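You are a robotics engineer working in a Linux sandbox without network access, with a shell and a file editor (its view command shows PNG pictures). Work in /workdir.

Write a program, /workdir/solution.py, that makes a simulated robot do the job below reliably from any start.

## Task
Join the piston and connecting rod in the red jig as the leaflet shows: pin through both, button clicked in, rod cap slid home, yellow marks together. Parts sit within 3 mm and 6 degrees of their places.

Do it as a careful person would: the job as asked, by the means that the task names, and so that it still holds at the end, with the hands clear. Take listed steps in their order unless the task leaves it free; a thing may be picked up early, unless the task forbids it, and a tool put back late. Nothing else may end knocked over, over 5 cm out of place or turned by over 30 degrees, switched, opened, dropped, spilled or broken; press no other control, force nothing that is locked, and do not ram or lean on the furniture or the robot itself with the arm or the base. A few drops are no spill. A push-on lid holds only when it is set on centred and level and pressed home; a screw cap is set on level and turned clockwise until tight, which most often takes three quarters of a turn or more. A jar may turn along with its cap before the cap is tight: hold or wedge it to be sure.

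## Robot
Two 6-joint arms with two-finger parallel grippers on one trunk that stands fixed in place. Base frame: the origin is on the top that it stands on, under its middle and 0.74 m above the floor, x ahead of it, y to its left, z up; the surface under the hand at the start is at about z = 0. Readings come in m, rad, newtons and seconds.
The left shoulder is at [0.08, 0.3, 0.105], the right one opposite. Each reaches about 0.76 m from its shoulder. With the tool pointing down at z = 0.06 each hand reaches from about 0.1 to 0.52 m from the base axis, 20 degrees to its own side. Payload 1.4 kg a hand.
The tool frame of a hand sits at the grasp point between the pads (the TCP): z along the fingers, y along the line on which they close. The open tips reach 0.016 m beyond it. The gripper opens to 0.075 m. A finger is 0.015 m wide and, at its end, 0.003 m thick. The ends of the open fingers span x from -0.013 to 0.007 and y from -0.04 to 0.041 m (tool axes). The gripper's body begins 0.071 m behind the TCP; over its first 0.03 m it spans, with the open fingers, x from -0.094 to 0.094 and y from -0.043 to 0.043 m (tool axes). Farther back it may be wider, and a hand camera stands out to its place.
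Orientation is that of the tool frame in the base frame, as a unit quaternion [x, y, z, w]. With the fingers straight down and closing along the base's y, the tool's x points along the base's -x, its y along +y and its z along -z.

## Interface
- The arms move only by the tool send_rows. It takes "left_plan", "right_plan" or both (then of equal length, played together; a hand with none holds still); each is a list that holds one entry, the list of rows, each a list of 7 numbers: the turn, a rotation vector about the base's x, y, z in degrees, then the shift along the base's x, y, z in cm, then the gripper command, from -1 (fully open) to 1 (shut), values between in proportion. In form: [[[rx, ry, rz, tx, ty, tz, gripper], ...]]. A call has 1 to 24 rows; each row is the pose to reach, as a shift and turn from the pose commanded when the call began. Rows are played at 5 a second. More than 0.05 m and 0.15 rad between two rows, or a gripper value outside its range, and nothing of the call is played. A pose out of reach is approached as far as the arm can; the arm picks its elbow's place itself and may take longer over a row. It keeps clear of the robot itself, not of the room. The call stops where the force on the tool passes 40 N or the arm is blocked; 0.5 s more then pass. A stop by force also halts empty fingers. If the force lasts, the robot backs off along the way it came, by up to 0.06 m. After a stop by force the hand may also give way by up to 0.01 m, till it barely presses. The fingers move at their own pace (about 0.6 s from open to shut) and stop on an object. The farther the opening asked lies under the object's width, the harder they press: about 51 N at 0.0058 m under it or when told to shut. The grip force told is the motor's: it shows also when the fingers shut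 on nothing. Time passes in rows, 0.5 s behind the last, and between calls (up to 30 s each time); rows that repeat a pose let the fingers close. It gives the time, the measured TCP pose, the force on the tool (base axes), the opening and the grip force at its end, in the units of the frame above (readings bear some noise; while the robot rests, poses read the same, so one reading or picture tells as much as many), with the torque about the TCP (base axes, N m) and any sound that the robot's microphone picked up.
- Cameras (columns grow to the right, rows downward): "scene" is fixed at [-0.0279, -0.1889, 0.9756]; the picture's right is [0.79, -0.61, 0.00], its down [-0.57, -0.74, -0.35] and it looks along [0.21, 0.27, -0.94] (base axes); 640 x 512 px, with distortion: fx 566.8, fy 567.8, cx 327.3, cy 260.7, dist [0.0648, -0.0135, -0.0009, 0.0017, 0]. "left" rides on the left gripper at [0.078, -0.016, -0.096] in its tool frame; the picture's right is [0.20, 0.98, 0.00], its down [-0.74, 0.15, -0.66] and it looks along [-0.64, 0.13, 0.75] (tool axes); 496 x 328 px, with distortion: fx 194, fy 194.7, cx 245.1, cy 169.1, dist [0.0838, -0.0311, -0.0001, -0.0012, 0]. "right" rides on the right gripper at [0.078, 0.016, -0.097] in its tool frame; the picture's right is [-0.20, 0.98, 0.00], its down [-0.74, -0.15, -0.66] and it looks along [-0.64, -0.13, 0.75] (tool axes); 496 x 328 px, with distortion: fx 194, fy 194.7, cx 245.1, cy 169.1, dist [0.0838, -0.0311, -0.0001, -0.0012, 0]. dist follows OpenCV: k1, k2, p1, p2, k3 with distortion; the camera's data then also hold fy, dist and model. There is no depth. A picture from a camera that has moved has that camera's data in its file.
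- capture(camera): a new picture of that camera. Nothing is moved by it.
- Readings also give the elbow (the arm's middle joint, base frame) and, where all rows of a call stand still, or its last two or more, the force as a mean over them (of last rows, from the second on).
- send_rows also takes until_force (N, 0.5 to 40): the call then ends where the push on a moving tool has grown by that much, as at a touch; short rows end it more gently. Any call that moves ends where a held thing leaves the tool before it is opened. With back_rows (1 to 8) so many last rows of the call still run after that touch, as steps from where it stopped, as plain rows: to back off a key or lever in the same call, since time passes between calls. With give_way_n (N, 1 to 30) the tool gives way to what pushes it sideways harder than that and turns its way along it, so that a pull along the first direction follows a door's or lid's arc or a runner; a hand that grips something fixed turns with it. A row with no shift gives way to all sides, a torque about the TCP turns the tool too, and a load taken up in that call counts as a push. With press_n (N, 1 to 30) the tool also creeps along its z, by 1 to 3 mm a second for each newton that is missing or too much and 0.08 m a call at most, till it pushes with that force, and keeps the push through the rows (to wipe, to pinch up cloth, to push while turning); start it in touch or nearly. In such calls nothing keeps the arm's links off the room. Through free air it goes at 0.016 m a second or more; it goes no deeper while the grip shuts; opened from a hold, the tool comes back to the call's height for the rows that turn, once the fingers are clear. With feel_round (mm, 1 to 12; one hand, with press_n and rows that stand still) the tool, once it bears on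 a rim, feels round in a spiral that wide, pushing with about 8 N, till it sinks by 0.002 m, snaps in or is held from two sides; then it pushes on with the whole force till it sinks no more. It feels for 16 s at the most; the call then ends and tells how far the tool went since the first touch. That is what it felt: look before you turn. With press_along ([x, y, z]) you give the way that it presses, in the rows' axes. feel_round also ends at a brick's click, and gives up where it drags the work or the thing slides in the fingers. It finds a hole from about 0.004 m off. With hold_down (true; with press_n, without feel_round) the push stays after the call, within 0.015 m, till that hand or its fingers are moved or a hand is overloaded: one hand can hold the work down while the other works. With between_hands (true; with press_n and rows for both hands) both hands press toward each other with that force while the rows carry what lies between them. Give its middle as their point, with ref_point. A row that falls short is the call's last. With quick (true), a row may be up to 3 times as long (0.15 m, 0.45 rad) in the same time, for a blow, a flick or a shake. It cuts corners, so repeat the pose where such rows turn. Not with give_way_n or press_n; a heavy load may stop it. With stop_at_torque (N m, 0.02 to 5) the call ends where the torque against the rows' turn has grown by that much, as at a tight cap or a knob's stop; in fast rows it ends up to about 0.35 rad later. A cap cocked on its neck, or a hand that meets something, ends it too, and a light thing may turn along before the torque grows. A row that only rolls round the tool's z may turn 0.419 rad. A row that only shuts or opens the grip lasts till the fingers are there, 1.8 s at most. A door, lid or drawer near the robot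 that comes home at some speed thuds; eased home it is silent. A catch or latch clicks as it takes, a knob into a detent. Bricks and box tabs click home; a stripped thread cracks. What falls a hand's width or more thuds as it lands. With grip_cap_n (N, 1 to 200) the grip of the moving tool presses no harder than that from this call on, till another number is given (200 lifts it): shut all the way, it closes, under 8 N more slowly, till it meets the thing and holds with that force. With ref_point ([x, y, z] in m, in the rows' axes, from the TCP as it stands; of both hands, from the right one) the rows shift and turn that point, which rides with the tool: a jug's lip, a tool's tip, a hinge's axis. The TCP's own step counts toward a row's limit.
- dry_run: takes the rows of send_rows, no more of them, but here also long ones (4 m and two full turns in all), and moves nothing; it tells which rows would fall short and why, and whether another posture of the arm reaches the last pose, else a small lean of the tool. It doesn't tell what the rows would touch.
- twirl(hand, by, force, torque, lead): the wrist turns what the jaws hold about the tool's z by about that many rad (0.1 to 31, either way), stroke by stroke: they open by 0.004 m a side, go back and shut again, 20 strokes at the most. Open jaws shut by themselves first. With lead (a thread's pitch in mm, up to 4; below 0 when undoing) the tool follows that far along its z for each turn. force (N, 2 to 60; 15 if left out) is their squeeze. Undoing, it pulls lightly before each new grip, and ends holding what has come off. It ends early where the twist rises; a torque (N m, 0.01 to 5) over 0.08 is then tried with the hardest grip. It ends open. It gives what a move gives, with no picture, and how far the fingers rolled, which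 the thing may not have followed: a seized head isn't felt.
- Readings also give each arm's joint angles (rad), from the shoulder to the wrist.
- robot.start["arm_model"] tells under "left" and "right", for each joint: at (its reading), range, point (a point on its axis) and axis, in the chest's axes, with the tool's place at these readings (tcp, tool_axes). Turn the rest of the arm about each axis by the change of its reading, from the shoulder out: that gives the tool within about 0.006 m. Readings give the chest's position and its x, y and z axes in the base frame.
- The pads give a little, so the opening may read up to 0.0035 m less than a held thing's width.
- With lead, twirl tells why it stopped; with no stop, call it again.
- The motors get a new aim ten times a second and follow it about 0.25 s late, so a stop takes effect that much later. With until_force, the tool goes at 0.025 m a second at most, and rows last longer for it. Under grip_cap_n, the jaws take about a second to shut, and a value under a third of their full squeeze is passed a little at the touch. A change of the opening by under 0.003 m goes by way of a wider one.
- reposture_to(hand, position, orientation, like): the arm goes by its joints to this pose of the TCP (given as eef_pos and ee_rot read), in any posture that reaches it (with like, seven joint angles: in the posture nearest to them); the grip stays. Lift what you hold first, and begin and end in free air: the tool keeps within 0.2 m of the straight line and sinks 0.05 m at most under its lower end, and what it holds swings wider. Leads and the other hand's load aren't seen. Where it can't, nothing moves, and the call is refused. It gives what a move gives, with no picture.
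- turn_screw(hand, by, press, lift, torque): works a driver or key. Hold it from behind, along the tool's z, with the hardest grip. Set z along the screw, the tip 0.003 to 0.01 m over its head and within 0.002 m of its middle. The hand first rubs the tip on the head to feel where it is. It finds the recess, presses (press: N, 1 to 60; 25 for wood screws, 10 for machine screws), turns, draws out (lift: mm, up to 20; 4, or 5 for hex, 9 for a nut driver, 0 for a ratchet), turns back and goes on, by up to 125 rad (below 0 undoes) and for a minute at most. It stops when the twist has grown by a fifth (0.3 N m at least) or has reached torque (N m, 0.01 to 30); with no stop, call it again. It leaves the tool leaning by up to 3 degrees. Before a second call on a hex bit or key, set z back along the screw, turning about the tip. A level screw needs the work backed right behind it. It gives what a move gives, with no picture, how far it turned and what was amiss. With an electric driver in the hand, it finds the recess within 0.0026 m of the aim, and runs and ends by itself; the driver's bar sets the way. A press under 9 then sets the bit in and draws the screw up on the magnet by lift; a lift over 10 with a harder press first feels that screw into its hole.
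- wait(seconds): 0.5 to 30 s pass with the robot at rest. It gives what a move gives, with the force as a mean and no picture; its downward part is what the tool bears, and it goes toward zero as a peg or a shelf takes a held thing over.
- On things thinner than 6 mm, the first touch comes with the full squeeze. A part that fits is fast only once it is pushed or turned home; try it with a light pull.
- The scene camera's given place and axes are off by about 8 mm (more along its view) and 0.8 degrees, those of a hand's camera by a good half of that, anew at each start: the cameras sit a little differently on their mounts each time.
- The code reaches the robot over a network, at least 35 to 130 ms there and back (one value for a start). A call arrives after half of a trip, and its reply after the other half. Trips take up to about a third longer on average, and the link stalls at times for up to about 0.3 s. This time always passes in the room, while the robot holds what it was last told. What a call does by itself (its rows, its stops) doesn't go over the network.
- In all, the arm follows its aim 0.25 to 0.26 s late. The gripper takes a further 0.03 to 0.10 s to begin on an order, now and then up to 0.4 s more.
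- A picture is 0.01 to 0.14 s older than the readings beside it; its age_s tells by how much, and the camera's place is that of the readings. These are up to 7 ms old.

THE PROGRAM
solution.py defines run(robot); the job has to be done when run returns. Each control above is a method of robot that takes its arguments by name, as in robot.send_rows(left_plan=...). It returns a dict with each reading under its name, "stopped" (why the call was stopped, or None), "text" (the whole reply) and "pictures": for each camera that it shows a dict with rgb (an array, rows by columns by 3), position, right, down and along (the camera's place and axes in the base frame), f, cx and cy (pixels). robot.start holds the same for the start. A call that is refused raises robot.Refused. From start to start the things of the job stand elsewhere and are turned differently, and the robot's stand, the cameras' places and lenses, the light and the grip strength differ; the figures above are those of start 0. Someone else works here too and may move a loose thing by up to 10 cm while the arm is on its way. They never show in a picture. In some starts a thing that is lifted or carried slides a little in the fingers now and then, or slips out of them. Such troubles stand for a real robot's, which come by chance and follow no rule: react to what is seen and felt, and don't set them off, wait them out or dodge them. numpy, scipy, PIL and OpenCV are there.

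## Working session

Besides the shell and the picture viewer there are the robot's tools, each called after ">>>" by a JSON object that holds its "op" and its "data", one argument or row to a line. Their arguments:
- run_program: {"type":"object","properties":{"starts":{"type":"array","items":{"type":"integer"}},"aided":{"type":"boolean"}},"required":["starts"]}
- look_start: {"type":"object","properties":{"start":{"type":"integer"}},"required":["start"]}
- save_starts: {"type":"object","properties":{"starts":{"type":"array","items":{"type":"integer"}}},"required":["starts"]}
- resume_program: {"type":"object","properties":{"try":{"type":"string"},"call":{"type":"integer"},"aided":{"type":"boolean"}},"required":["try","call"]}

Start 0 reads:
time_s: 0.0
left_eef_pos: [0.4002, 0.2917, 0.1155]
left_ee_rot: [-0.002, 1.0, -0.01, 0.003]
left_contact_force: [-0.1, -0.8, 0.6]
left_torque: [0.01, 0.0, 0.01]
left_gripper_width: 0.0751
left_gripper_force: 0.0
left_joint angles: [0.012, 0.433, 0.0, 1.333, 1.368, 1.552, 0.017]
left_elbow: [0.1909, 0.2982, 0.3448]
right_eef_pos: [0.3995, -0.2926, 0.1223]
right_ee_rot: [0.003, 1.0, 0.01, -0.004]
right_contact_force: [0.2, 0.6, -0.7]
right_torque: [0.0, 0.0, 0.01]
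right_gripper_width: 0.0751
right_gripper_force: 0.0
right_joint angles: [0.009, 0.447, 0.0, 1.288, 1.415, 1.55, 0.016]
right_elbow: [0.194, -0.2991, 0.3431]
chest position: [-0.0001, 0.0, 0.1049]
chest axes: [[1.0, 0.0, 0.0], [0.0, 1.0, 0.0], [0.0, 0.0, 1.0]]
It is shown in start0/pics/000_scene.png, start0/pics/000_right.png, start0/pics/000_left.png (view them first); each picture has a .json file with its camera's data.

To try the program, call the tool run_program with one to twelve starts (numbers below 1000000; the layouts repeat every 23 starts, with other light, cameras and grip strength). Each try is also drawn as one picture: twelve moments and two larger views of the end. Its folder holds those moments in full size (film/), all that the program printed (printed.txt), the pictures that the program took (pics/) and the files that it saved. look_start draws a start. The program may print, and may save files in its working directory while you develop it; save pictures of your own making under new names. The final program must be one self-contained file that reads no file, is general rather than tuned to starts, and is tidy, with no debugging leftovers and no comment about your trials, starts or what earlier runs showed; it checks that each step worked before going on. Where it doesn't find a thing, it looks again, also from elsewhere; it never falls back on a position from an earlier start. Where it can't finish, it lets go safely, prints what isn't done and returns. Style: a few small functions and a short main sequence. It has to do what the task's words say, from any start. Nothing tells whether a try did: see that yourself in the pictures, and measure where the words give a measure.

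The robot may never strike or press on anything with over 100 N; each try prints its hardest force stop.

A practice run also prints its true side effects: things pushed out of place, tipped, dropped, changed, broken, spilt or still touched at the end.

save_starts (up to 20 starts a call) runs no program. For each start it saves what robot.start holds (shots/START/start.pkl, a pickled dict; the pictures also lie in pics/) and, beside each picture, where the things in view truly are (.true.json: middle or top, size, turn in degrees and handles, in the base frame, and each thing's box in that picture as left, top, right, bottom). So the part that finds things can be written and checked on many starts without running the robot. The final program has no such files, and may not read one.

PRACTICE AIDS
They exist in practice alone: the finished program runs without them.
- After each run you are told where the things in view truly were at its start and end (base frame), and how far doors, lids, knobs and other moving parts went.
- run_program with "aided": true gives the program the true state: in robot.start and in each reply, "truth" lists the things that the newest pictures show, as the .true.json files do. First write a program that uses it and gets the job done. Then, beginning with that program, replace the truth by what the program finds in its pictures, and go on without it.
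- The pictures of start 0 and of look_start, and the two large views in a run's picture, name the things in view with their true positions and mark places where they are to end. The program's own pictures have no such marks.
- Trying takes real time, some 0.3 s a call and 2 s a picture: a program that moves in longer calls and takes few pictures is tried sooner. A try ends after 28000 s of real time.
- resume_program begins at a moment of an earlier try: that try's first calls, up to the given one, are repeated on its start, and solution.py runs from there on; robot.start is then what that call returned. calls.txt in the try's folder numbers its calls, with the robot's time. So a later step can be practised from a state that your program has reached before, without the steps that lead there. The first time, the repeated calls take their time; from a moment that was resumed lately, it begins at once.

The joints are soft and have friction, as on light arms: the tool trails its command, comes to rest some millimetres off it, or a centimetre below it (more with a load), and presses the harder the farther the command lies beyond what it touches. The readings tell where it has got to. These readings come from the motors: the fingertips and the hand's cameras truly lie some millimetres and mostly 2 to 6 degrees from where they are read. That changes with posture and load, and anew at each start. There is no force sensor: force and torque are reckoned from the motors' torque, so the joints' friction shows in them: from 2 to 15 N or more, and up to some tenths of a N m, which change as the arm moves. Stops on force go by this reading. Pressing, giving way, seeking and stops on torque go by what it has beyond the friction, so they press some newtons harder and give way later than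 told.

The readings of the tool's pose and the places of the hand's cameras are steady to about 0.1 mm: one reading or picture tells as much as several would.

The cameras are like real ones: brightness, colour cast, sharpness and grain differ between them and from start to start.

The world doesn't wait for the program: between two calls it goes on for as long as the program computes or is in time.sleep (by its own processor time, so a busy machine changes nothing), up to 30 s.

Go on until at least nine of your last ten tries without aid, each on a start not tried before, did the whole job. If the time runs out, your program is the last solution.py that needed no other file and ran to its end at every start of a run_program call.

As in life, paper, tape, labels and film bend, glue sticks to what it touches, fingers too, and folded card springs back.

```bash
cd /workdir; ls -laR . | head -50; cat start0/pics/*.json; python3 -V; nproc; free -g
```

```text
.:
total 16
drwxr-xr-x  4 agent agent 4096 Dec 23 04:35 .
drwxr-xr-x 22 root  root  4096 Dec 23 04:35 ..
drwxr-xr-x  2 agent agent 4096 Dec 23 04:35 pics
drwxr-xr-x  3 agent agent 4096 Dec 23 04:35 start0

./pics:
total 8
drwxr-xr-x 2 agent agent 4096 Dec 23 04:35 .
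drwxr-xr-x 4 agent agent 4096 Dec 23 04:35 ..

./start0:
total 12
drwxr-xr-x 3 agent agent 4096 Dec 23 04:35 .
drwxr-xr-x 4 agent agent 4096 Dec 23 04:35 ..
drwxr-xr-x 2 agent agent 4096 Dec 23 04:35 pics

./start0/pics:
total 860
drwxr-xr-x 2 agent agent   4096 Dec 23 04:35 .
drwxr-xr-x 3 agent agent   4096 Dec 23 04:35 ..
-rw-r--r-- 1 agent agent    278 Jan  1  1970 000_left.json
-rw-r--r-- 1 agent agent 193168 Jan  1  1970 000_left.png
-rw-r--r-- 1 agent agent    279 Jan  1  1970 000_right.json
-rw-r--r-- 1 agent agent 192861 Jan  1  1970 000_right.png
-rw-r--r-- 1 agent agent    277 Jan  1  1970 000_scene.json
-rw-r--r-- 1 agent agent 466576 Jan  1  1970 000_scene.png
{"position": [0.3217, 0.2767, 0.2115], "right": [-0.2068, 0.9782, -0.0176], "down": [0.7341, 0.167, 0.6583], "along": [0.6469, 0.1231, -0.7526], "f": 194.0, "cx": 245.1, "cy": 169.1, "fy": 194.7, "dist": [0.0838, -0.0311, -0.0001, -0.0012, 0], "model": "radial", "age_s": 0.046}{"position": [0.3219, -0.2783, 0.2197], "right": [0.2083, 0.9778, 0.0193], "down": [0.744, -0.1713, 0.6458], "along": [0.6348, -0.1202, -0.7633], "f": 194.0, "cx": 245.1, "cy": 169.1, "fy": 194.7, "dist": [0.0838, -0.0311, -0.0001, -0.0012, 0], "model": "radial", "age_s": 0.037}{"position": [-0.0279, -0.1889, 0.9756], "right": [0.7912, -0.6116, 0.0], "down": [-0.5737, -0.7422, -0.3466], "along": [0.212, 0.2742, -0.938], "f": 566.8, "cx": 327.3, "cy": 260.7, "fy": 567.8, "dist": [0.0648, -0.0135, -0.0009, 0.0017, 0], "model": "radial", "age_s": 0.051}Python 3.13.15
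2
               total        used        free      shared  buff/cache   available
Mem:               3           0           3           0           0           3
Swap:              0           0           0
```

View /workdir/start0/pics/000_scene.png

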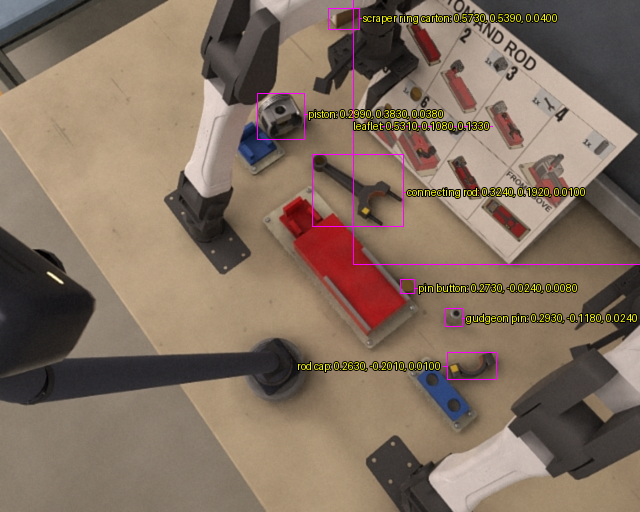

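View /workdir/start0/pics/000_right.png

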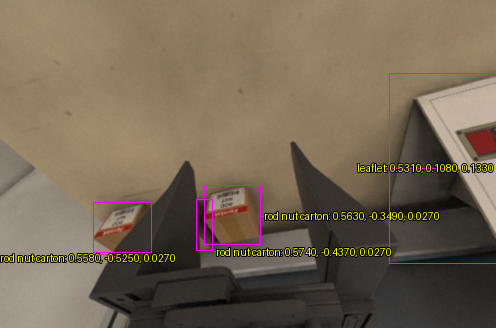

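View /workdir/start0/pics/000_left.png

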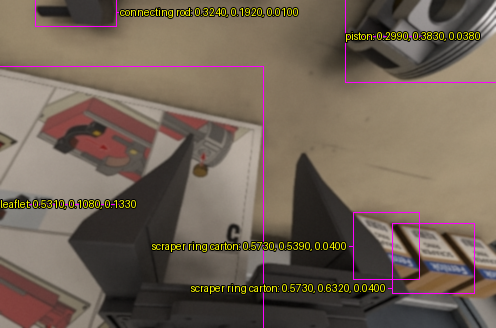

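>>> {"op": "save_starts", "data": {
  "starts": [0,1,2,3,4,5,6,7,8,9,10,11,12,13,14,15,16,17,18,19]
}}

```text
shots/0: start.pkl, pics/000_scene.true.json, pics/000_right.true.json, pics/000_left.true.json
shots/1: start.pkl, pics/000_scene.true.json, pics/000_right.true.json, pics/000_left.true.json
shots/2: start.pkl, pics/000_scene.true.json, pics/000_right.true.json, pics/000_left.true.json
shots/3: start.pkl, pics/000_scene.true.json, pics/000_right.true.json, pics/000_left.true.json
shots/4: start.pkl, pics/000_scene.true.json, pics/000_right.true.json, pics/000_left.true.json
shots/5: start.pkl, pics/000_scene.true.json, pics/000_right.true.json, pics/000_left.true.json
shots/6: start.pkl, pics/000_scene.true.json, pics/000_right.true.json, pics/000_left.true.json
shots/7: start.pkl, pics/000_scene.true.json, pics/000_right.true.json, pics/000_left.true.json
shots/8: start.pkl, pics/000_scene.true.json, pics/000_right.true.json, pics/000_left.true.json
shots/9: start.pkl, pics/000_scene.true.json, pics/000_right.true.json, pics/000_left.true.json
shots/10: start.pkl, pics/000_scene.true.json, pics/000_right.true.json, pics/000_left.true.json
shots/11: start.pkl, pics/000_scene.true.json, pics/000_right.true.json, pics/000_left.true.json
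shots/12: start.pkl, pics/000_scene.true.json, pics/000_right.true.json, pics/000_left.true.json
shots/13: start.pkl, pics/000_scene.true.json, pics/000_right.true.json, pics/000_left.true.json
shots/14: start.pkl, pics/000_scene.true.json, pics/000_right.true.json, pics/000_left.true.json
shots/15: start.pkl, pics/000_scene.true.json, pics/000_right.true.json, pics/000_left.true.json
shots/16: start.pkl, pics/000_scene.true.json, pics/000_right.true.json, pics/000_left.true.json
shots/17: start.pkl, pics/000_scene.true.json, pics/000_right.true.json, pics/000_left.true.json
shots/18: start.pkl, pics/000_scene.true.json, pics/000_right.true.json, pics/000_left.true.json
shots/19: start.pkl, pics/000_scene.true.json, pics/000_right.true.json, pics/000_left.true.json
```

>>> {"op": "look_start", "data": {
  "start": 1
}}

```text
time_s: 0.0
left_eef_pos: [0.3986, 0.2917, 0.1151]
left_ee_rot: [-0.005, 1.0, -0.012, -0.001]
left_contact_force: [-0.1, -1.1, 0.5]
left_torque: [0.01, -0.03, 0.0]
left_gripper_width: 0.075
left_gripper_force: 0.0
left_joint angles: [0.01, 0.433, 0.0, 1.335, 1.374, 1.546, 0.021]
left_elbow: [0.191, 0.299, 0.3451]
right_eef_pos: [0.4003, -0.2925, 0.1217]
right_ee_rot: [0.003, 1.0, 0.011, -0.003]
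right_contact_force: [-0.1, 0.8, 0.4]
right_torque: [0.03, -0.04, 0.02]
right_gripper_width: 0.075
right_gripper_force: 0.0
right_joint angles: [0.01, 0.445, 0.0, 1.292, 1.408, 1.55, 0.017]
right_elbow: [0.194, -0.2991, 0.3431]
chest position: [0.0, 0.0, 0.1051]
chest axes: [[1.0, 0.0, 0.0], [0.0, 1.0, 0.0], [0.0, 0.0, 1.0]]
pictures: runs/002_start1/pics/000_scene.png, runs/002_start1/pics/000_right.png, runs/002_start1/pics/000_left.png
```

>>> {"op": "save_starts", "data": {
  "starts": [20,21,22]
}}

```text
shots/20: start.pkl, pics/000_scene.true.json, pics/000_right.true.json, pics/000_left.true.json
shots/21: start.pkl, pics/000_scene.true.json, pics/000_right.true.json, pics/000_left.true.json
shots/22: start.pkl, pics/000_scene.true.json, pics/000_right.true.json, pics/000_left.true.json
```

```bash
cd /workdir; ls -R shots/0 runs; for f in shots/0/pics/*.true.json; do echo $f; cat $f; echo; done; python3 -c "
import pickle
d=pickle.load(open('shots/0/start.pkl','rb'))
for k,v in d.items():
    if k=='pictures':
        for c,p in v.items(): print(c,{kk:(vv if kk!='rgb' else vv.shape) for kk,vv in p.items()})
    else: print(k,repr(v))
"; pip list 2>/dev/null
```

```text
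runs:
002_start1

runs/002_start1:
pics

runs/002_start1/pics:
000_left.json
000_left.png
000_right.json
000_right.png
000_scene.json
000_scene.png

shots/0:
pics
start.pkl

shots/0/pics:
000_left.json
000_left.png
000_left.true.json
000_right.json
000_right.png
000_right.true.json
000_scene.json
000_scene.png
000_scene.true.json
shots/0/pics/000_left.true.json
{"time_s": 0.0, "things": [{"name": "piston", "centre": [0.299, 0.383, 0.038], "size": [0.05, 0.077, 0.077], "yaw": -102.0, "tilt": 1, "foot_top_z": [-0.001, 0.077], "box": [345, -6, 509, 82]}, {"name": "connecting rod", "centre": [0.324, 0.192, 0.01], "size": [0.187, 0.076, 0.02], "yaw": -76.0, "tilt": 0, "foot_top_z": [0.0, 0.02], "box": [35, -7, 116, 26]}, {"name": "gudgeon pin", "centre": [0.293, -0.118, 0.024], "size": [0.019, 0.019, 0.048], "yaw": 116.0, "tilt": 0, "foot_top_z": [0.0, 0.048]}, {"name": "rod cap", "centre": [0.263, -0.201, 0.01], "size": [0.029, 0.076, 0.02], "yaw": -110.0, "tilt": 0, "foot_top_z": [0.0, 0.02]}, {"name": "pin button", "centre": [0.273, -0.024, 0.008], "size": [0.023, 0.023, 0.015], "yaw": 71.0, "tilt": 3, "foot_top_z": [0.0, 0.016]}, {"name": "rod nut carton", "centre": [0.563, -0.349, 0.027], "size": [0.066, 0.067, 0.053], "yaw": -88.0, "tilt": 0, "foot_top_z": [0.0, 0.053]}, {"name": "leaflet", "centre": [0.531, 0.108, 0.133], "size": [0.42, 0.193, 0.265], "yaw": -88.0, "tilt": 0, "foot_top_z": [0.0, 0.265], "box": [-21, 66, 263, 343]}, {"name": "rod nut carton", "centre": [0.574, -0.437, 0.027], "size": [0.066, 0.067, 0.053], "yaw": -87.0, "tilt": 0, "foot_top_z": [0.0, 0.053]}, {"name": "rod nut carton", "centre": [0.558, -0.525, 0.027], "size": [0.066, 0.067, 0.053], "yaw": -86.0, "tilt": 0, "foot_top_z": [0.0, 0.053]}, {"name": "scraper ring carton", "centre": [0.573, 0.539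, 0.04], "size": [0.071, 0.064, 0.08], "yaw": -96.0, "tilt": 0, "foot_top_z": [0.0, 0.08], "box": [353, 212, 419, 279]}, {"name": "scraper ring carton", "centre": [0.573, 0.632, 0.04], "size": [0.071, 0.064, 0.08], "yaw": -86.0, "tilt": 0, "foot_top_z": [0.0, 0.08], "box": [392, 223, 474, 293]}]}
shots/0/pics/000_right.true.json
{"time_s": 0.0, "things": [{"name": "piston", "centre": [0.299, 0.383, 0.038], "size": [0.05, 0.077, 0.077], "yaw": -102.0, "tilt": 1, "foot_top_z": [-0.001, 0.077]}, {"name": "connecting rod", "centre": [0.324, 0.192, 0.01], "size": [0.187, 0.076, 0.02], "yaw": -76.0, "tilt": 0, "foot_top_z": [0.0, 0.02]}, {"name": "gudgeon pin", "centre": [0.293, -0.118, 0.024], "size": [0.019, 0.019, 0.048], "yaw": 116.0, "tilt": 0, "foot_top_z": [0.0, 0.048]}, {"name": "rod cap", "centre": [0.263, -0.201, 0.01], "size": [0.029, 0.076, 0.02], "yaw": -110.0, "tilt": 0, "foot_top_z": [0.0, 0.02]}, {"name": "pin button", "centre": [0.273, -0.024, 0.008], "size": [0.023, 0.023, 0.015], "yaw": 71.0, "tilt": 3, "foot_top_z": [0.0, 0.016]}, {"name": "rod nut carton", "centre": [0.563, -0.349, 0.027], "size": [0.066, 0.067, 0.053], "yaw": -88.0, "tilt": 0, "foot_top_z": [0.0, 0.053], "box": [204, 185, 260, 244]}, {"name": "leaflet", "centre": [0.531, 0.108, 0.133], "size": [0.42, 0.193, 0.265], "yaw": -88.0, "tilt": 0, "foot_top_z": [0.0, 0.265], "box": [389, 73, 509, 263]}, {"name": "rod nut carton", "centre": [0.574, -0.437, 0.027], "size": [0.066, 0.067, 0.053], "yaw": -87.0, "tilt": 0, "foot_top_z": [0.0, 0.053], "box": [196, 199, 212, 250]}, {"name": "rod nut carton", "centre": [0.558, -0.525, 0.027], "size": [0.066, 0.067, 0.053], "yaw": -86.0, "tilt": 0, "foot_top_z": [0.0, 0.053], "box": [93, 202, 151, 252]}, {"name": "scraper ring carton", "centre": [0.573, 0.539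, 0.04], "size": [0.071, 0.064, 0.08], "yaw": -96.0, "tilt": 0, "foot_top_z": [0.0, 0.08]}, {"name": "scraper ring carton", "centre": [0.573, 0.632, 0.04], "size": [0.071, 0.064, 0.08], "yaw": -86.0, "tilt": 0, "foot_top_z": [0.0, 0.08]}]}
shots/0/pics/000_scene.true.json
{"time_s": 0.0, "things": [{"name": "piston", "centre": [0.299, 0.383, 0.038], "size": [0.05, 0.077, 0.077], "yaw": -102.0, "tilt": 1, "foot_top_z": [-0.001, 0.077], "box": [257, 93, 304, 139]}, {"name": "connecting rod", "centre": [0.324, 0.192, 0.01], "size": [0.187, 0.076, 0.02], "yaw": -76.0, "tilt": 0, "foot_top_z": [0.0, 0.02], "box": [312, 154, 403, 226]}, {"name": "gudgeon pin", "centre": [0.293, -0.118, 0.024], "size": [0.019, 0.019, 0.048], "yaw": 116.0, "tilt": 0, "foot_top_z": [0.0, 0.048], "box": [445, 308, 462, 326]}, {"name": "rod cap", "centre": [0.263, -0.201, 0.01], "size": [0.029, 0.076, 0.02], "yaw": -110.0, "tilt": 0, "foot_top_z": [0.0, 0.02], "box": [447, 352, 496, 379]}, {"name": "pin button", "centre": [0.273, -0.024, 0.008], "size": [0.023, 0.023, 0.015], "yaw": 71.0, "tilt": 3, "foot_top_z": [0.0, 0.016], "box": [400, 279, 414, 293]}, {"name": "rod nut carton", "centre": [0.563, -0.349, 0.027], "size": [0.066, 0.067, 0.053], "yaw": -88.0, "tilt": 0, "foot_top_z": [0.0, 0.053]}, {"name": "leaflet", "centre": [0.531, 0.108, 0.133], "size": [0.42, 0.193, 0.265], "yaw": -88.0, "tilt": 0, "foot_top_z": [0.0, 0.265], "box": [353, -7, 641, 264]}, {"name": "rod nut carton", "centre": [0.574, -0.437, 0.027], "size": [0.066, 0.067, 0.053], "yaw": -87.0, "tilt": 0, "foot_top_z": [0.0, 0.053]}, {"name": "rod nut carton", "centre": [0.558, -0.525, 0.027], "size": [0.066, 0.067, 0.053], "yaw": -86.0, "tilt": 0, "foot_top_z": [0.0, 0.053]}, {"name": "scraper ring carton", "centre": [0.573, 0.539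, 0.04], "size": [0.071, 0.064, 0.08], "yaw": -96.0, "tilt": 0, "foot_top_z": [0.0, 0.08], "box": [328, 8, 359, 29]}, {"name": "scraper ring carton", "centre": [0.573, 0.632, 0.04], "size": [0.071, 0.064, 0.08], "yaw": -86.0, "tilt": 0, "foot_top_z": [0.0, 0.08]}]}
stopped None
text 'time_s: 0.0\nleft_eef_pos: [0.4002, 0.2917, 0.1155]\nleft_ee_rot: [-0.002, 1.0, -0.01, 0.003]\nleft_contact_force: [-0.1, -0.8, 0.6]\nleft_torque: [0.01, 0.0, 0.01]\nleft_gripper_width: 0.0751\nleft_gripper_force: 0.0\nleft_joint angles: [0.012, 0.433, 0.0, 1.333, 1.368, 1.552, 0.017]\nleft_elbow: [0.1909, 0.2982, 0.3448]\nright_eef_pos: [0.3995, -0.2926, 0.1223]\nright_ee_rot: [0.003, 1.0, 0.01, -0.004]\nright_contact_force: [0.2, 0.6, -0.7]\nright_torque: [0.0, 0.0, 0.01]\nright_gripper_width: 0.0751\nright_gripper_force: 0.0\nright_joint angles: [0.009, 0.447, 0.0, 1.288, 1.415, 1.55, 0.016]\nright_elbow: [0.194, -0.2991, 0.3431]\nchest position: [-0.0001, 0.0, 0.1049]\nchest axes: [[1.0, 0.0, 0.0], [0.0, 1.0, 0.0], [0.0, 0.0, 1.0]]'
time_s 0.0
left_eef_pos [0.4002, 0.2917, 0.1155]
left_ee_rot [-0.002, 1.0, -0.01, 0.003]
left_contact_force [-0.1, -0.8, 0.6]
left_torque [0.01, 0.0, 0.01]
left_gripper_width 0.0751
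left_gripper_force 0.0
left_joint angles [0.012, 0.433, 0.0, 1.333, 1.368, 1.552, 0.017]
left_elbow [0.1909, 0.2982, 0.3448]
right_eef_pos [0.3995, -0.2926, 0.1223]
right_ee_rot [0.003, 1.0, 0.01, -0.004]
right_contact_force [0.2, 0.6, -0.7]
right_torque [0.0, 0.0, 0.01]
right_gripper_width 0.0751
right_gripper_force 0.0
right_joint angles [0.009, 0.447, 0.0, 1.288, 1.415, 1.55, 0.016]
right_elbow [0.194, -0.2991, 0.3431]
chest position [-0.0001, 0.0, 0.1049]
chest axes [[1.0, 0.0, 0.0], [0.0, 1.0, 0.0], [0.0, 0.0, 1.0]]
scene {'position': array([-0.0279, -0.1889,  0.9756]), 'right': array([ 0.7912, -0.6116,  0.    ]), 'down': array([-0.5737, -0.7422, -0.3466]), 'along': array([ 0.212 ,  0.2742, -0.938 ]), 'f': 566.8, 'cx': 327.3, 'cy': 260.7, 'fy': 567.8, 'dist': array([ 0.0648, -0.0135, -0.0009,  0.0017,  0.    ]), 'model': 'radial', 'age_s': 0.051, 'rgb': (512, 640, 3)}
right {'position': array([ 0.3219, -0.2783,  0.2197]), 'right': array([0.2083, 0.9778, 0.0193]), 'down': array([ 0.744 , -0.1713,  0.6458]), 'along': array([ 0.6348, -0.1202, -0.7633]), 'f': 194.0, 'cx': 245.1, 'cy': 169.1, 'fy': 194.7, 'dist': array([ 0.0838, -0.0311, -0.0001, -0.0012,  0.    ]), 'model': 'radial', 'age_s': 0.037, 'rgb': (328, 496, 3)}
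left {'position': array([0.3217, 0.2767, 0.2115]), 'right': array([-0.2068,  0.9782, -0.0176]), 'down': array([0.7341, 0.167 , 0.6583]), 'along': array([ 0.6469,  0.1231, -0.7526]), 'f': 194.0, 'cx': 245.1, 'cy': 169.1, 'fy': 194.7, 'dist': array([ 0.0838, -0.0311, -0.0001, -0.0012,  0.    ]), 'model': 'radial', 'age_s': 0.046, 'rgb': (328, 496, 3)}
arm_model {'left': {'at': [0.01309, 0.43354, 0.0, 1.33256, 1.36921, 1.55247, 0.0171], 'range': [[-2.58309, 3.01942], [-1.53589, 2.05949], [0.0, 0.0], [0.03491, 3.05433], [-1.53589, 1.53589], [0.03491, 3.10669], [-2.05949, 2.05949]], 'point': [[0.06, 0.3, -0.0409], [0.08, 0.2997, 0.0], [0.08, 0.2997, 0.0], [0.1909, 0.2983, 0.2396], [0.4429, 0.295, 0.2509], [0.4828, 0.2945, 0.1771], [0.4435, 0.2943, 0.1416]], 'axis': [[0.0, 0.0, -1.0], [0.0131, 0.9999, 0.0], [0.0, 0.0, 0.0], [0.0131, 0.9999, 0.0], [0.0131, 0.9999, 0.0], [0.9999, -0.0131, 0.0063], [-0.006, 0.0185, 0.9998]], 'slides': [False, False, False, False, False, False, False], 'tcp': [0.4003, 0.2917, 0.0104], 'tool_axes': [[-1.0, -0.004, -0.0059], [-0.0039, 0.9998, -0.0185], [0.006, -0.0185, -0.9998]]}, 'right': {'at': [0.00942, 0.44715, 0.0, 1.28735, 1.41616, 1.55073, 0.01518], 'range': [[-2.58309, 3.01942], [-1.53589, 2.05949], [0.0, 0.0], [0.03491, 3.05433], [-1.53589, 1.53589], [0.03491, 3.10669], [-2.05949, 2.05949]], 'point': [[0.06, -0.3, -0.0409], [0.08, -0.2998, 0.0], [0.08, -0.2998, 0.0], [0.1942, -0.2987, 0.2381], [0.4457, -0.2963, 0.2573], [0.4845, -0.296, 0.183], [0.4446, -0.2956, 0.148]], 'axis': [[0.0, 0.0, 1.0], [-0.0095, 1.0, 0.0], [0.0, 0.0, 0.0], [-0.0095, 1.0, 0.0], [-0.0095, 1.0, 0.0], [-0.9999, -0.0095, 0.0092], [-0.0094, 0.02, -0.9998]], 'slides': [False, False, False, False, False, False, False], 'tcp': [0.3994, -0.2928, 0.0175], 'tool_axes': [[-0.9999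, 0.0057, 0.0095], [0.0059, 0.9998, 0.02], [-0.0094, 0.02, -0.9998]]}}
```

View /workdir/runs/002_start1/pics/000_scene.png

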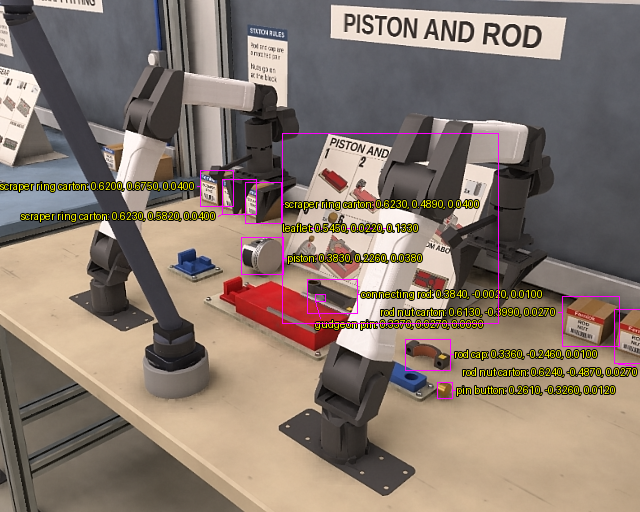

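```bash
cd /workdir; mkdir -p dev v; cat > dev/mont.py <<'E'
import pickle, numpy as np, json
from PIL import Image, ImageDraw
for g in range(4):
    M=Image.new('RGB',(640*3,512*2))
    for i in range(6):
        s=g*6+i
        if s>22: break
        d=pickle.load(open(f'shots/{s}/start.pkl','rb'))
        p=d['pictures']['scene']
        im=Image.fromarray(p['rgb']); ImageDraw.Draw(im).text((5,5),str(s),fill=(255,255,0))
        M.paste(im,((i%3)*640,(i//3)*512))
        print(s,p['rgb'].shape,p['position'],p['along'],p['f'],p['dist'], d['pictures']['left']['rgb'].shape, d['pictures']['left']['f'],d['pictures']['right']['f'], d['left_eef_pos'], d['chest position'])
    M.save(f'v/m{g}.png')
for s in range(23):
    t=json.load(open(f'shots/{s}/pics/000_scene.true.json'))
    print(s, ' | '.join(f"{x['name'][:6]} {x['centre']} y{x['yaw']:.0f} t{x['tilt']}" for x in t['things'] if 'carton' not in x['name']))
E
python3 dev/mont.py; python3 -c "import cv2,scipy,numpy;print(cv2.__version__,scipy.__version__,numpy.__version__)"; which gcc g++ cc
```

```text
0 (512, 640, 3) [-0.0279 -0.1889  0.9756] [ 0.212   0.2742 -0.938 ] 566.8 [ 0.0648 -0.0135 -0.0009  0.0017  0.    ] (328, 496, 3) 194.0 194.0 [0.4002, 0.2917, 0.1155] [-0.0001, 0.0, 0.1049]
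1 (512, 640, 3) [-0.5189 -0.7999  0.607 ] [ 0.6649  0.638  -0.3885] 684.1 [ 0.0648 -0.0135 -0.0009  0.0017  0.    ] (328, 496, 3) 194.0 194.0 [0.3986, 0.2917, 0.1151] [0.0, 0.0, 0.1051]
2 (512, 640, 3) [0.008 0.147 1.023] [ 0.1835 -0.1863 -0.9652] 619.6 [ 0.0648 -0.0135 -0.0009  0.0017  0.    ] (328, 496, 3) 194.0 194.0 [0.3986, 0.2914, 0.115] [-0.0, -0.0002, 0.1051]
3 (512, 640, 3) [0.0684 0.1814 1.0238] [ 0.1419 -0.2074 -0.9679] 574.2 [ 0.0648 -0.0135 -0.0009  0.0017  0.    ] (328, 496, 3) 194.0 194.0 [0.3978, 0.2921, 0.1155] [-0.0001, -0.0002, 0.1049]
4 (512, 640, 3) [-0.0772  0.0974  0.9466] [ 0.3362 -0.0962 -0.9369] 555.9 [ 0.0648 -0.0135 -0.0009  0.0017  0.    ] (328, 496, 3) 194.0 194.0 [0.4003, 0.2926, 0.118] [-0.0001, 0.0, 0.1049]
5 (512, 640, 3) [ 0.0424 -0.02    0.9927] [ 0.2103  0.0941 -0.9731] 570.9 [ 0.0648 -0.0135 -0.0009  0.0017  0.    ] (328, 496, 3) 194.0 194.0 [0.3999, 0.2923, 0.119] [-0.0001, 0.0001, 0.1049]
6 (512, 640, 3) [-0.0473  0.1645  0.9868] [ 0.2431 -0.1518 -0.958 ] 522.4 [ 0.0648 -0.0135 -0.0009  0.0017  0.    ] (328, 496, 3) 194.0 194.0 [0.399, 0.2928, 0.116] [-0.0, -0.0001, 0.105]
7 (512, 640, 3) [ 0.084  -0.1471  1.0525] [ 0.1484  0.202  -0.9681] 394.6 [ 0.0648 -0.0135 -0.0009  0.0017  0.    ] (328, 496, 3) 194.0 194.0 [0.3989, 0.2924, 0.115] [-0.0002, 0.0002, 0.105]
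8 (512, 640, 3) [0.0696 0.4097 1.0123] [ 0.1392 -0.323  -0.9361] 539.1 [ 0.0648 -0.0135 -0.0009  0.0017  0.    ] (328, 496, 3) 194.0 194.0 [0.4002, 0.2922, 0.1198] [-0.0001, -0.0, 0.1051]
9 (512, 640, 3) [-0.0233 -0.1437  0.9925] [ 0.3571  0.0475 -0.9328] 508.9 [ 0.0648 -0.0135 -0.0009  0.0017  0.    ] (328, 496, 3) 194.0 194.0 [0.3096, 0.2933, 0.2927] [-0.0, -0.0, 0.105]
10 (512, 640, 3) [ 0.0501 -0.1516  1.0405] [ 0.2624  0.1853 -0.947 ] 639.6 [ 0.0648 -0.0135 -0.0009  0.0017  0.    ] (328, 496, 3) 194.0 194.0 [0.3984, 0.2924, 0.1146] [-0.0002, -0.0, 0.105]
11 (512, 640, 3) [ 0.1054 -0.1332  0.9861] [ 0.1421  0.1029 -0.9845] 461.8 [ 0.0648 -0.0135 -0.0009  0.0017  0.    ] (328, 496, 3) 194.0 194.0 [0.3995, 0.2926, 0.1152] [-0.0, -0.0001, 0.105]
12 (512, 640, 3) [ 0.0867 -0.0155  0.951 ] [ 0.1924  0.02   -0.9811] 618.3 [ 0.0648 -0.0135 -0.0009  0.0017  0.    ] (328, 496, 3) 194.0 194.0 [0.3996, 0.2922, 0.1148] [0.0001, 0.0001, 0.1051]
13 (512, 640, 3) [-0.211  -1.3385  1.222 ] [ 0.2481  0.6873 -0.6827] 684.1 [ 0.0648 -0.0135 -0.0009  0.0017  0.    ] (328, 496, 3) 194.0 194.0 [0.3994, 0.293, 0.1156] [0.0, -0.0001, 0.105]
14 (512, 640, 3) [0.0145 0.0411 1.0477] [ 0.2394  0.0385 -0.9702] 559.8 [ 0.0648 -0.0135 -0.0009  0.0017  0.    ] (328, 496, 3) 194.0 194.0 [0.3997, 0.292, 0.1158] [-0.0001, -0.0, 0.1051]
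15 (512, 640, 3) [-0.0214 -0.2763  1.039 ] [ 0.1314  0.2308 -0.9641] 541.4 [ 0.0648 -0.0135 -0.0009  0.0017  0.    ] (328, 496, 3) 194.0 194.0 [0.3086, 0.2927, 0.1258] [0.0001, -0.0001, 0.1052]
16 (512, 640, 3) [-0.1552  0.1615  1.4012] [ 0.3181 -0.0178 -0.9479] 684.1 [ 0.0648 -0.0135 -0.0009  0.0017  0.    ] (328, 496, 3) 194.0 194.0 [0.3996, 0.2921, 0.1162] [-0.0001, -0.0001, 0.105]
17 (512, 640, 3) [-0.2075 -0.0707  1.3597] [ 0.2854  0.175  -0.9423] 677.8 [ 0.0648 -0.0135 -0.0009  0.0017  0.    ] (328, 496, 3) 194.0 194.0 [0.3982, 0.2917, 0.1156] [-0.0001, -0.0, 0.105]
18 (512, 640, 3) [-0.0797 -0.0551  0.9596] [ 0.3089  0.1296 -0.9422] 525.7 [ 0.0648 -0.0135 -0.0009  0.0017  0.    ] (328, 496, 3) 194.0 194.0 [0.4004, 0.2914, 0.1156] [0.0, -0.0001, 0.105]
19 (512, 640, 3) [-0.0042 -0.0027  0.9804] [ 0.2048 -0.0115 -0.9787] 538.8 [ 0.0648 -0.0135 -0.0009  0.0017  0.    ] (328, 496, 3) 194.0 194.0 [0.3987, 0.2935, 0.1164] [0.0001, -0.0, 0.105]
20 (512, 640, 3) [ 0.1171 -0.3507  1.0914] [ 0.1555  0.0837 -0.9843] 530.9 [ 0.0648 -0.0135 -0.0009  0.0017  0.    ] (328, 496, 3) 194.0 194.0 [0.3884, 0.2187, 0.1257] [-0.0, 0.0001, 0.105]
21 (512, 640, 3) [0.1024 0.3501 1.0577] [ 0.1699 -0.1064 -0.9797] 529.6 [ 0.0648 -0.0135 -0.0009  0.0017  0.    ] (328, 496, 3) 194.0 194.0 [0.3992, 0.2925, 0.118] [0.0, -0.0002, 0.105]
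22 (512, 640, 3) [-0.1843  0.2993  1.3461] [ 0.3402 -0.21   -0.9166] 684.1 [ 0.0648 -0.0135 -0.0009  0.0017  0.    ] (328, 496, 3) 194.0 194.0 [0.3996, 0.2926, 0.1193] [0.0, 0.0001, 0.1051]
0 piston [0.299, 0.383, 0.038] y-102 t1 | connec [0.324, 0.192, 0.01] y-76 t0 | gudgeo [0.293, -0.118, 0.024] y116 t0 | rod ca [0.263, -0.201, 0.01] y-110 t0 | pin bu [0.273, -0.024, 0.008] y71 t3 | leafle [0.531, 0.108, 0.133] y-88 t0
1 piston [0.383, 0.226, 0.038] y93 t1 | connec [0.384, -0.002, 0.01] y-93 t0 | gudgeo [0.337, 0.027, 0.009] y90 t90 | rod ca [0.336, -0.246, 0.01] y0 t0 | pin bu [0.261, -0.326, 0.012] y1 t90 | leafle [0.545, 0.022, 0.133] y-89 t0
2 piston [0.271, 0.202, 0.038] y-153 t23 | connec [0.348, -0.009, 0.01] y-88 t0 | gudgeo [0.322, -0.369, 0.024] y-99 t0 | rod ca [0.117, -0.058, 0.01] y43 t0 | pin bu [0.275, -0.066, 0.008] y-93 t0 | leafle [0.524, 0.024, 0.133] y-87 t0
3 piston [0.247, 0.175, 0.038] y-84 t1 | connec [0.385, 0.109, 0.01] y78 t0 | gudgeo [0.305, -0.389, 0.024] y-126 t0 | rod ca [0.114, -0.124, 0.01] y-121 t0 | pin bu [0.362, -0.178, 0.008] y-139 t0 | leafle [0.593, 0.052, 0.133] y-91 t0
4 piston [0.154, 0.143, 0.038] y-163 t38 | connec [0.368, 0.143, 0.01] y-74 t0 | gudgeo [0.157, -0.182, 0.024] y37 t0 | rod ca [0.173, -0.051, 0.01] y138 t0 | pin bu [0.323, -0.244, 0.008] y76 t0 | leafle [0.584, 0.057, 0.133] y-83 t0
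5 piston [0.311, 0.329, 0.038] y171 t1 | connec [0.361, 0.013, 0.01] y-98 t0 | gudgeo [0.323, -0.218, 0.024] y25 t0 | rod ca [0.325, -0.159, 0.01] y-119 t0 | pin bu [0.187, -0.181, 0.008] y31 t180 | leafle [0.585, 0.149, 0.133] y-95 t0
6 piston [0.172, 0.234, 0.038] y-154 t1 | connec [0.373, 0.087, 0.01] y-72 t0 | gudgeo [0.377, -0.376, 0.024] y36 t0 | rod ca [0.121, -0.076, 0.01] y22 t0 | pin bu [0.346, -0.284, 0.008] y151 t0 | leafle [0.576, 0.075, 0.133] y-83 t0
7 piston [0.364, 0.425, 0.038] y150 t1 | connec [0.361, 0.106, 0.01] y-86 t0 | gudgeo [0.044, -0.071, 0.024] y128 t0 | rod ca [0.257, -0.256, 0.01] y-138 t0 | pin bu [0.187, 0.102, 0.008] y155 t3 | leafle [0.573, 0.065, 0.133] y-79 t0
8 piston [0.32, 0.404, 0.039] y65 t12 | connec [0.367, -0.039, 0.01] y-67 t0 | gudgeo [0.078, -0.142, 0.024] y74 t0 | rod ca [0.224, -0.157, 0.01] y-85 t0 | pin bu [0.327, -0.264, 0.008] y-63 t0 | leafle [0.566, 0.044, 0.133] y-94 t0
9 piston [0.12, 0.161, 0.038] y-63 t1 | connec [0.246, 0.047, 0.01] y134 t0 | gudgeo [0.409, -0.291, 0.009] y-127 t90 | rod ca [0.602, -0.25, 0.01] y165 t0 | pin bu [0.376, -0.092, 0.008] y80 t180 | leafle [0.485, 0.104, 0.133] y-37 t0
10 piston [0.354, 0.298, 0.038] y1 t1 | connec [0.155, 0.04, 0.01] y92 t0 | gudgeo [0.339, 0.035, 0.009] y-88 t90 | rod ca [0.414, -0.263, 0.01] y-2 t0 | pin bu [0.419, -0.17, 0.008] y-165 t0 | leafle [0.547, 0.084, 0.133] y-84 t0
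11 piston [0.346, 0.329, 0.038] y162 t1 | connec [0.356, -0.082, 0.01] y-93 t0 | gudgeo [0.345, -0.258, 0.024] y27 t0 | rod ca [0.21, -0.209, 0.01] y148 t0 | pin bu [0.435, -0.164, 0.008] y75 t0 | leafle [0.583, -0.005, 0.133] y-86 t0
12 piston [0.402, 0.256, 0.038] y36 t1 | connec [0.378, 0.017, 0.01] y-88 t0 | gudgeo [0.304, -0.181, 0.024] y15 t0 | rod ca [0.399, -0.152, 0.01] y-28 t0 | pin bu [0.25, -0.15, 0.008] y-148 t0 | leafle [0.588, 0.014, 0.133] y-86 t0
13 piston [0.147, -0.009, 0.038] y-175 t1 | connec [0.379, -0.115, 0.01] y-73 t0 | gudgeo [0.195, -0.482, 0.009] y-89 t90 | rod ca [0.403, -0.419, 0.01] y172 t0 | pin bu [0.156, -0.513, 0.008] y-39 t0 | leafle [0.588, -0.181, 0.133] y-86 t0
14 piston [0.303, 0.415, 0.038] y168 t1 | connec [0.347, 0.22, 0.01] y-83 t0 | gudgeo [0.361, -0.081, 0.024] y155 t0 | rod ca [0.396, -0.258, 0.01] y11 t0 | pin bu [0.176, 0.007, 0.008] y-175 t0 | leafle [0.577, -0.069, 0.133] y-87 t0
15 piston [0.25, 0.337, 0.038] y-11 t1 | connec [0.282, 0.007, 0.01] y-73 t0 | gudgeo [0.002, -0.193, 0.024] y159 t0 | rod ca [0.254, -0.183, 0.01] y161 t0 | pin bu [0.168, -0.168, 0.011] y-144 t63 | leafle [0.483, 0.032, 0.133] y-84 t0
16 piston [0.345, 0.479, 0.039] y8 t8 | connec [0.377, 0.204, 0.01] y92 t0 | gudgeo [0.129, -0.012, 0.024] y81 t0 | rod ca [0.427, 0.003, 0.01] y-12 t0 | pin bu [0.171, -0.189, 0.008] y-116 t0 | leafle [0.583, 0.266, 0.133] y-89 t0
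17 piston [0.323, 0.509, 0.038] y85 t1 | connec [0.36, 0.243, 0.01] y-86 t0 | gudgeo [0.163, 0.077, 0.024] y159 t0 | rod ca [0.182, -0.191, 0.01] y163 t0 | pin bu [0.162, -0.033, 0.008] y-84 t0 | leafle [0.591, 0.146, 0.133] y-90 t0
18 piston [0.159, 0.305, 0.025] y5 t90 | connec [0.357, -0.012, 0.01] y-89 t0 | gudgeo [0.384, -0.228, 0.024] y-117 t0 | rod ca [0.184, -0.147, 0.01] y41 t0 | pin bu [0.187, -0.288, 0.008] y-70 t180 | leafle [0.571, 0.077, 0.133] y-93 t0
19 piston [0.152, 0.171, 0.038] y-70 t1 | connec [0.384, 0.022, 0.01] y-89 t0 | gudgeo [0.328, -0.256, 0.024] y-104 t0 | rod ca [0.36, -0.2, 0.01] y114 t0 | pin bu [0.31, -0.14, 0.008] y-116 t0 | leafle [0.562, -0.016, 0.133] y-91 t0
20 piston [0.159, -0.121, 0.038] y15 t1 | connec [0.318, -0.046, 0.01] y131 t0 | gudgeo [0.514, -0.575, 0.024] y-128 t0 | rod ca [0.548, -0.328, 0.01] y-49 t0 | pin bu [0.402, -0.361, 0.008] y133 t0 | leafle [0.609, -0.044, 0.133] y-57 t0
21 piston [0.382, 0.431, 0.038] y-150 t1 | connec [0.363, 0.13, 0.01] y-125 t0 | gudgeo [0.155, -0.015, 0.024] y87 t0 | rod ca [0.071, 0.094, 0.01] y125 t0 | pin bu [0.177, 0.158, 0.008] y30 t0 | leafle [0.623, 0.084, 0.133] y-139 t0
22 piston [0.337, 0.392, 0.038] y-96 t1 | connec [0.364, 0.031, 0.01] y-76 t0 | gudgeo [0.383, -0.25, 0.024] y-55 t0 | rod ca [0.077, -0.102, 0.01] y-1 t0 | pin bu [0.187, -0.077, 0.008] y-124 t3 | leafle [0.565, 0.017, 0.133] y-83 t0
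4.12.0 1.16.1 2.3.5which: no gcc in (/usr/local/sbin:/usr/local/bin:/usr/sbin:/usr/bin:/sbin:/bin)
which: no g++ in (/usr/local/sbin:/usr/local/bin:/usr/sbin:/usr/bin:/sbin:/bin)
which: no cc in (/usr/local/sbin:/usr/local/bin:/usr/sbin:/usr/bin:/sbin:/bin)
```

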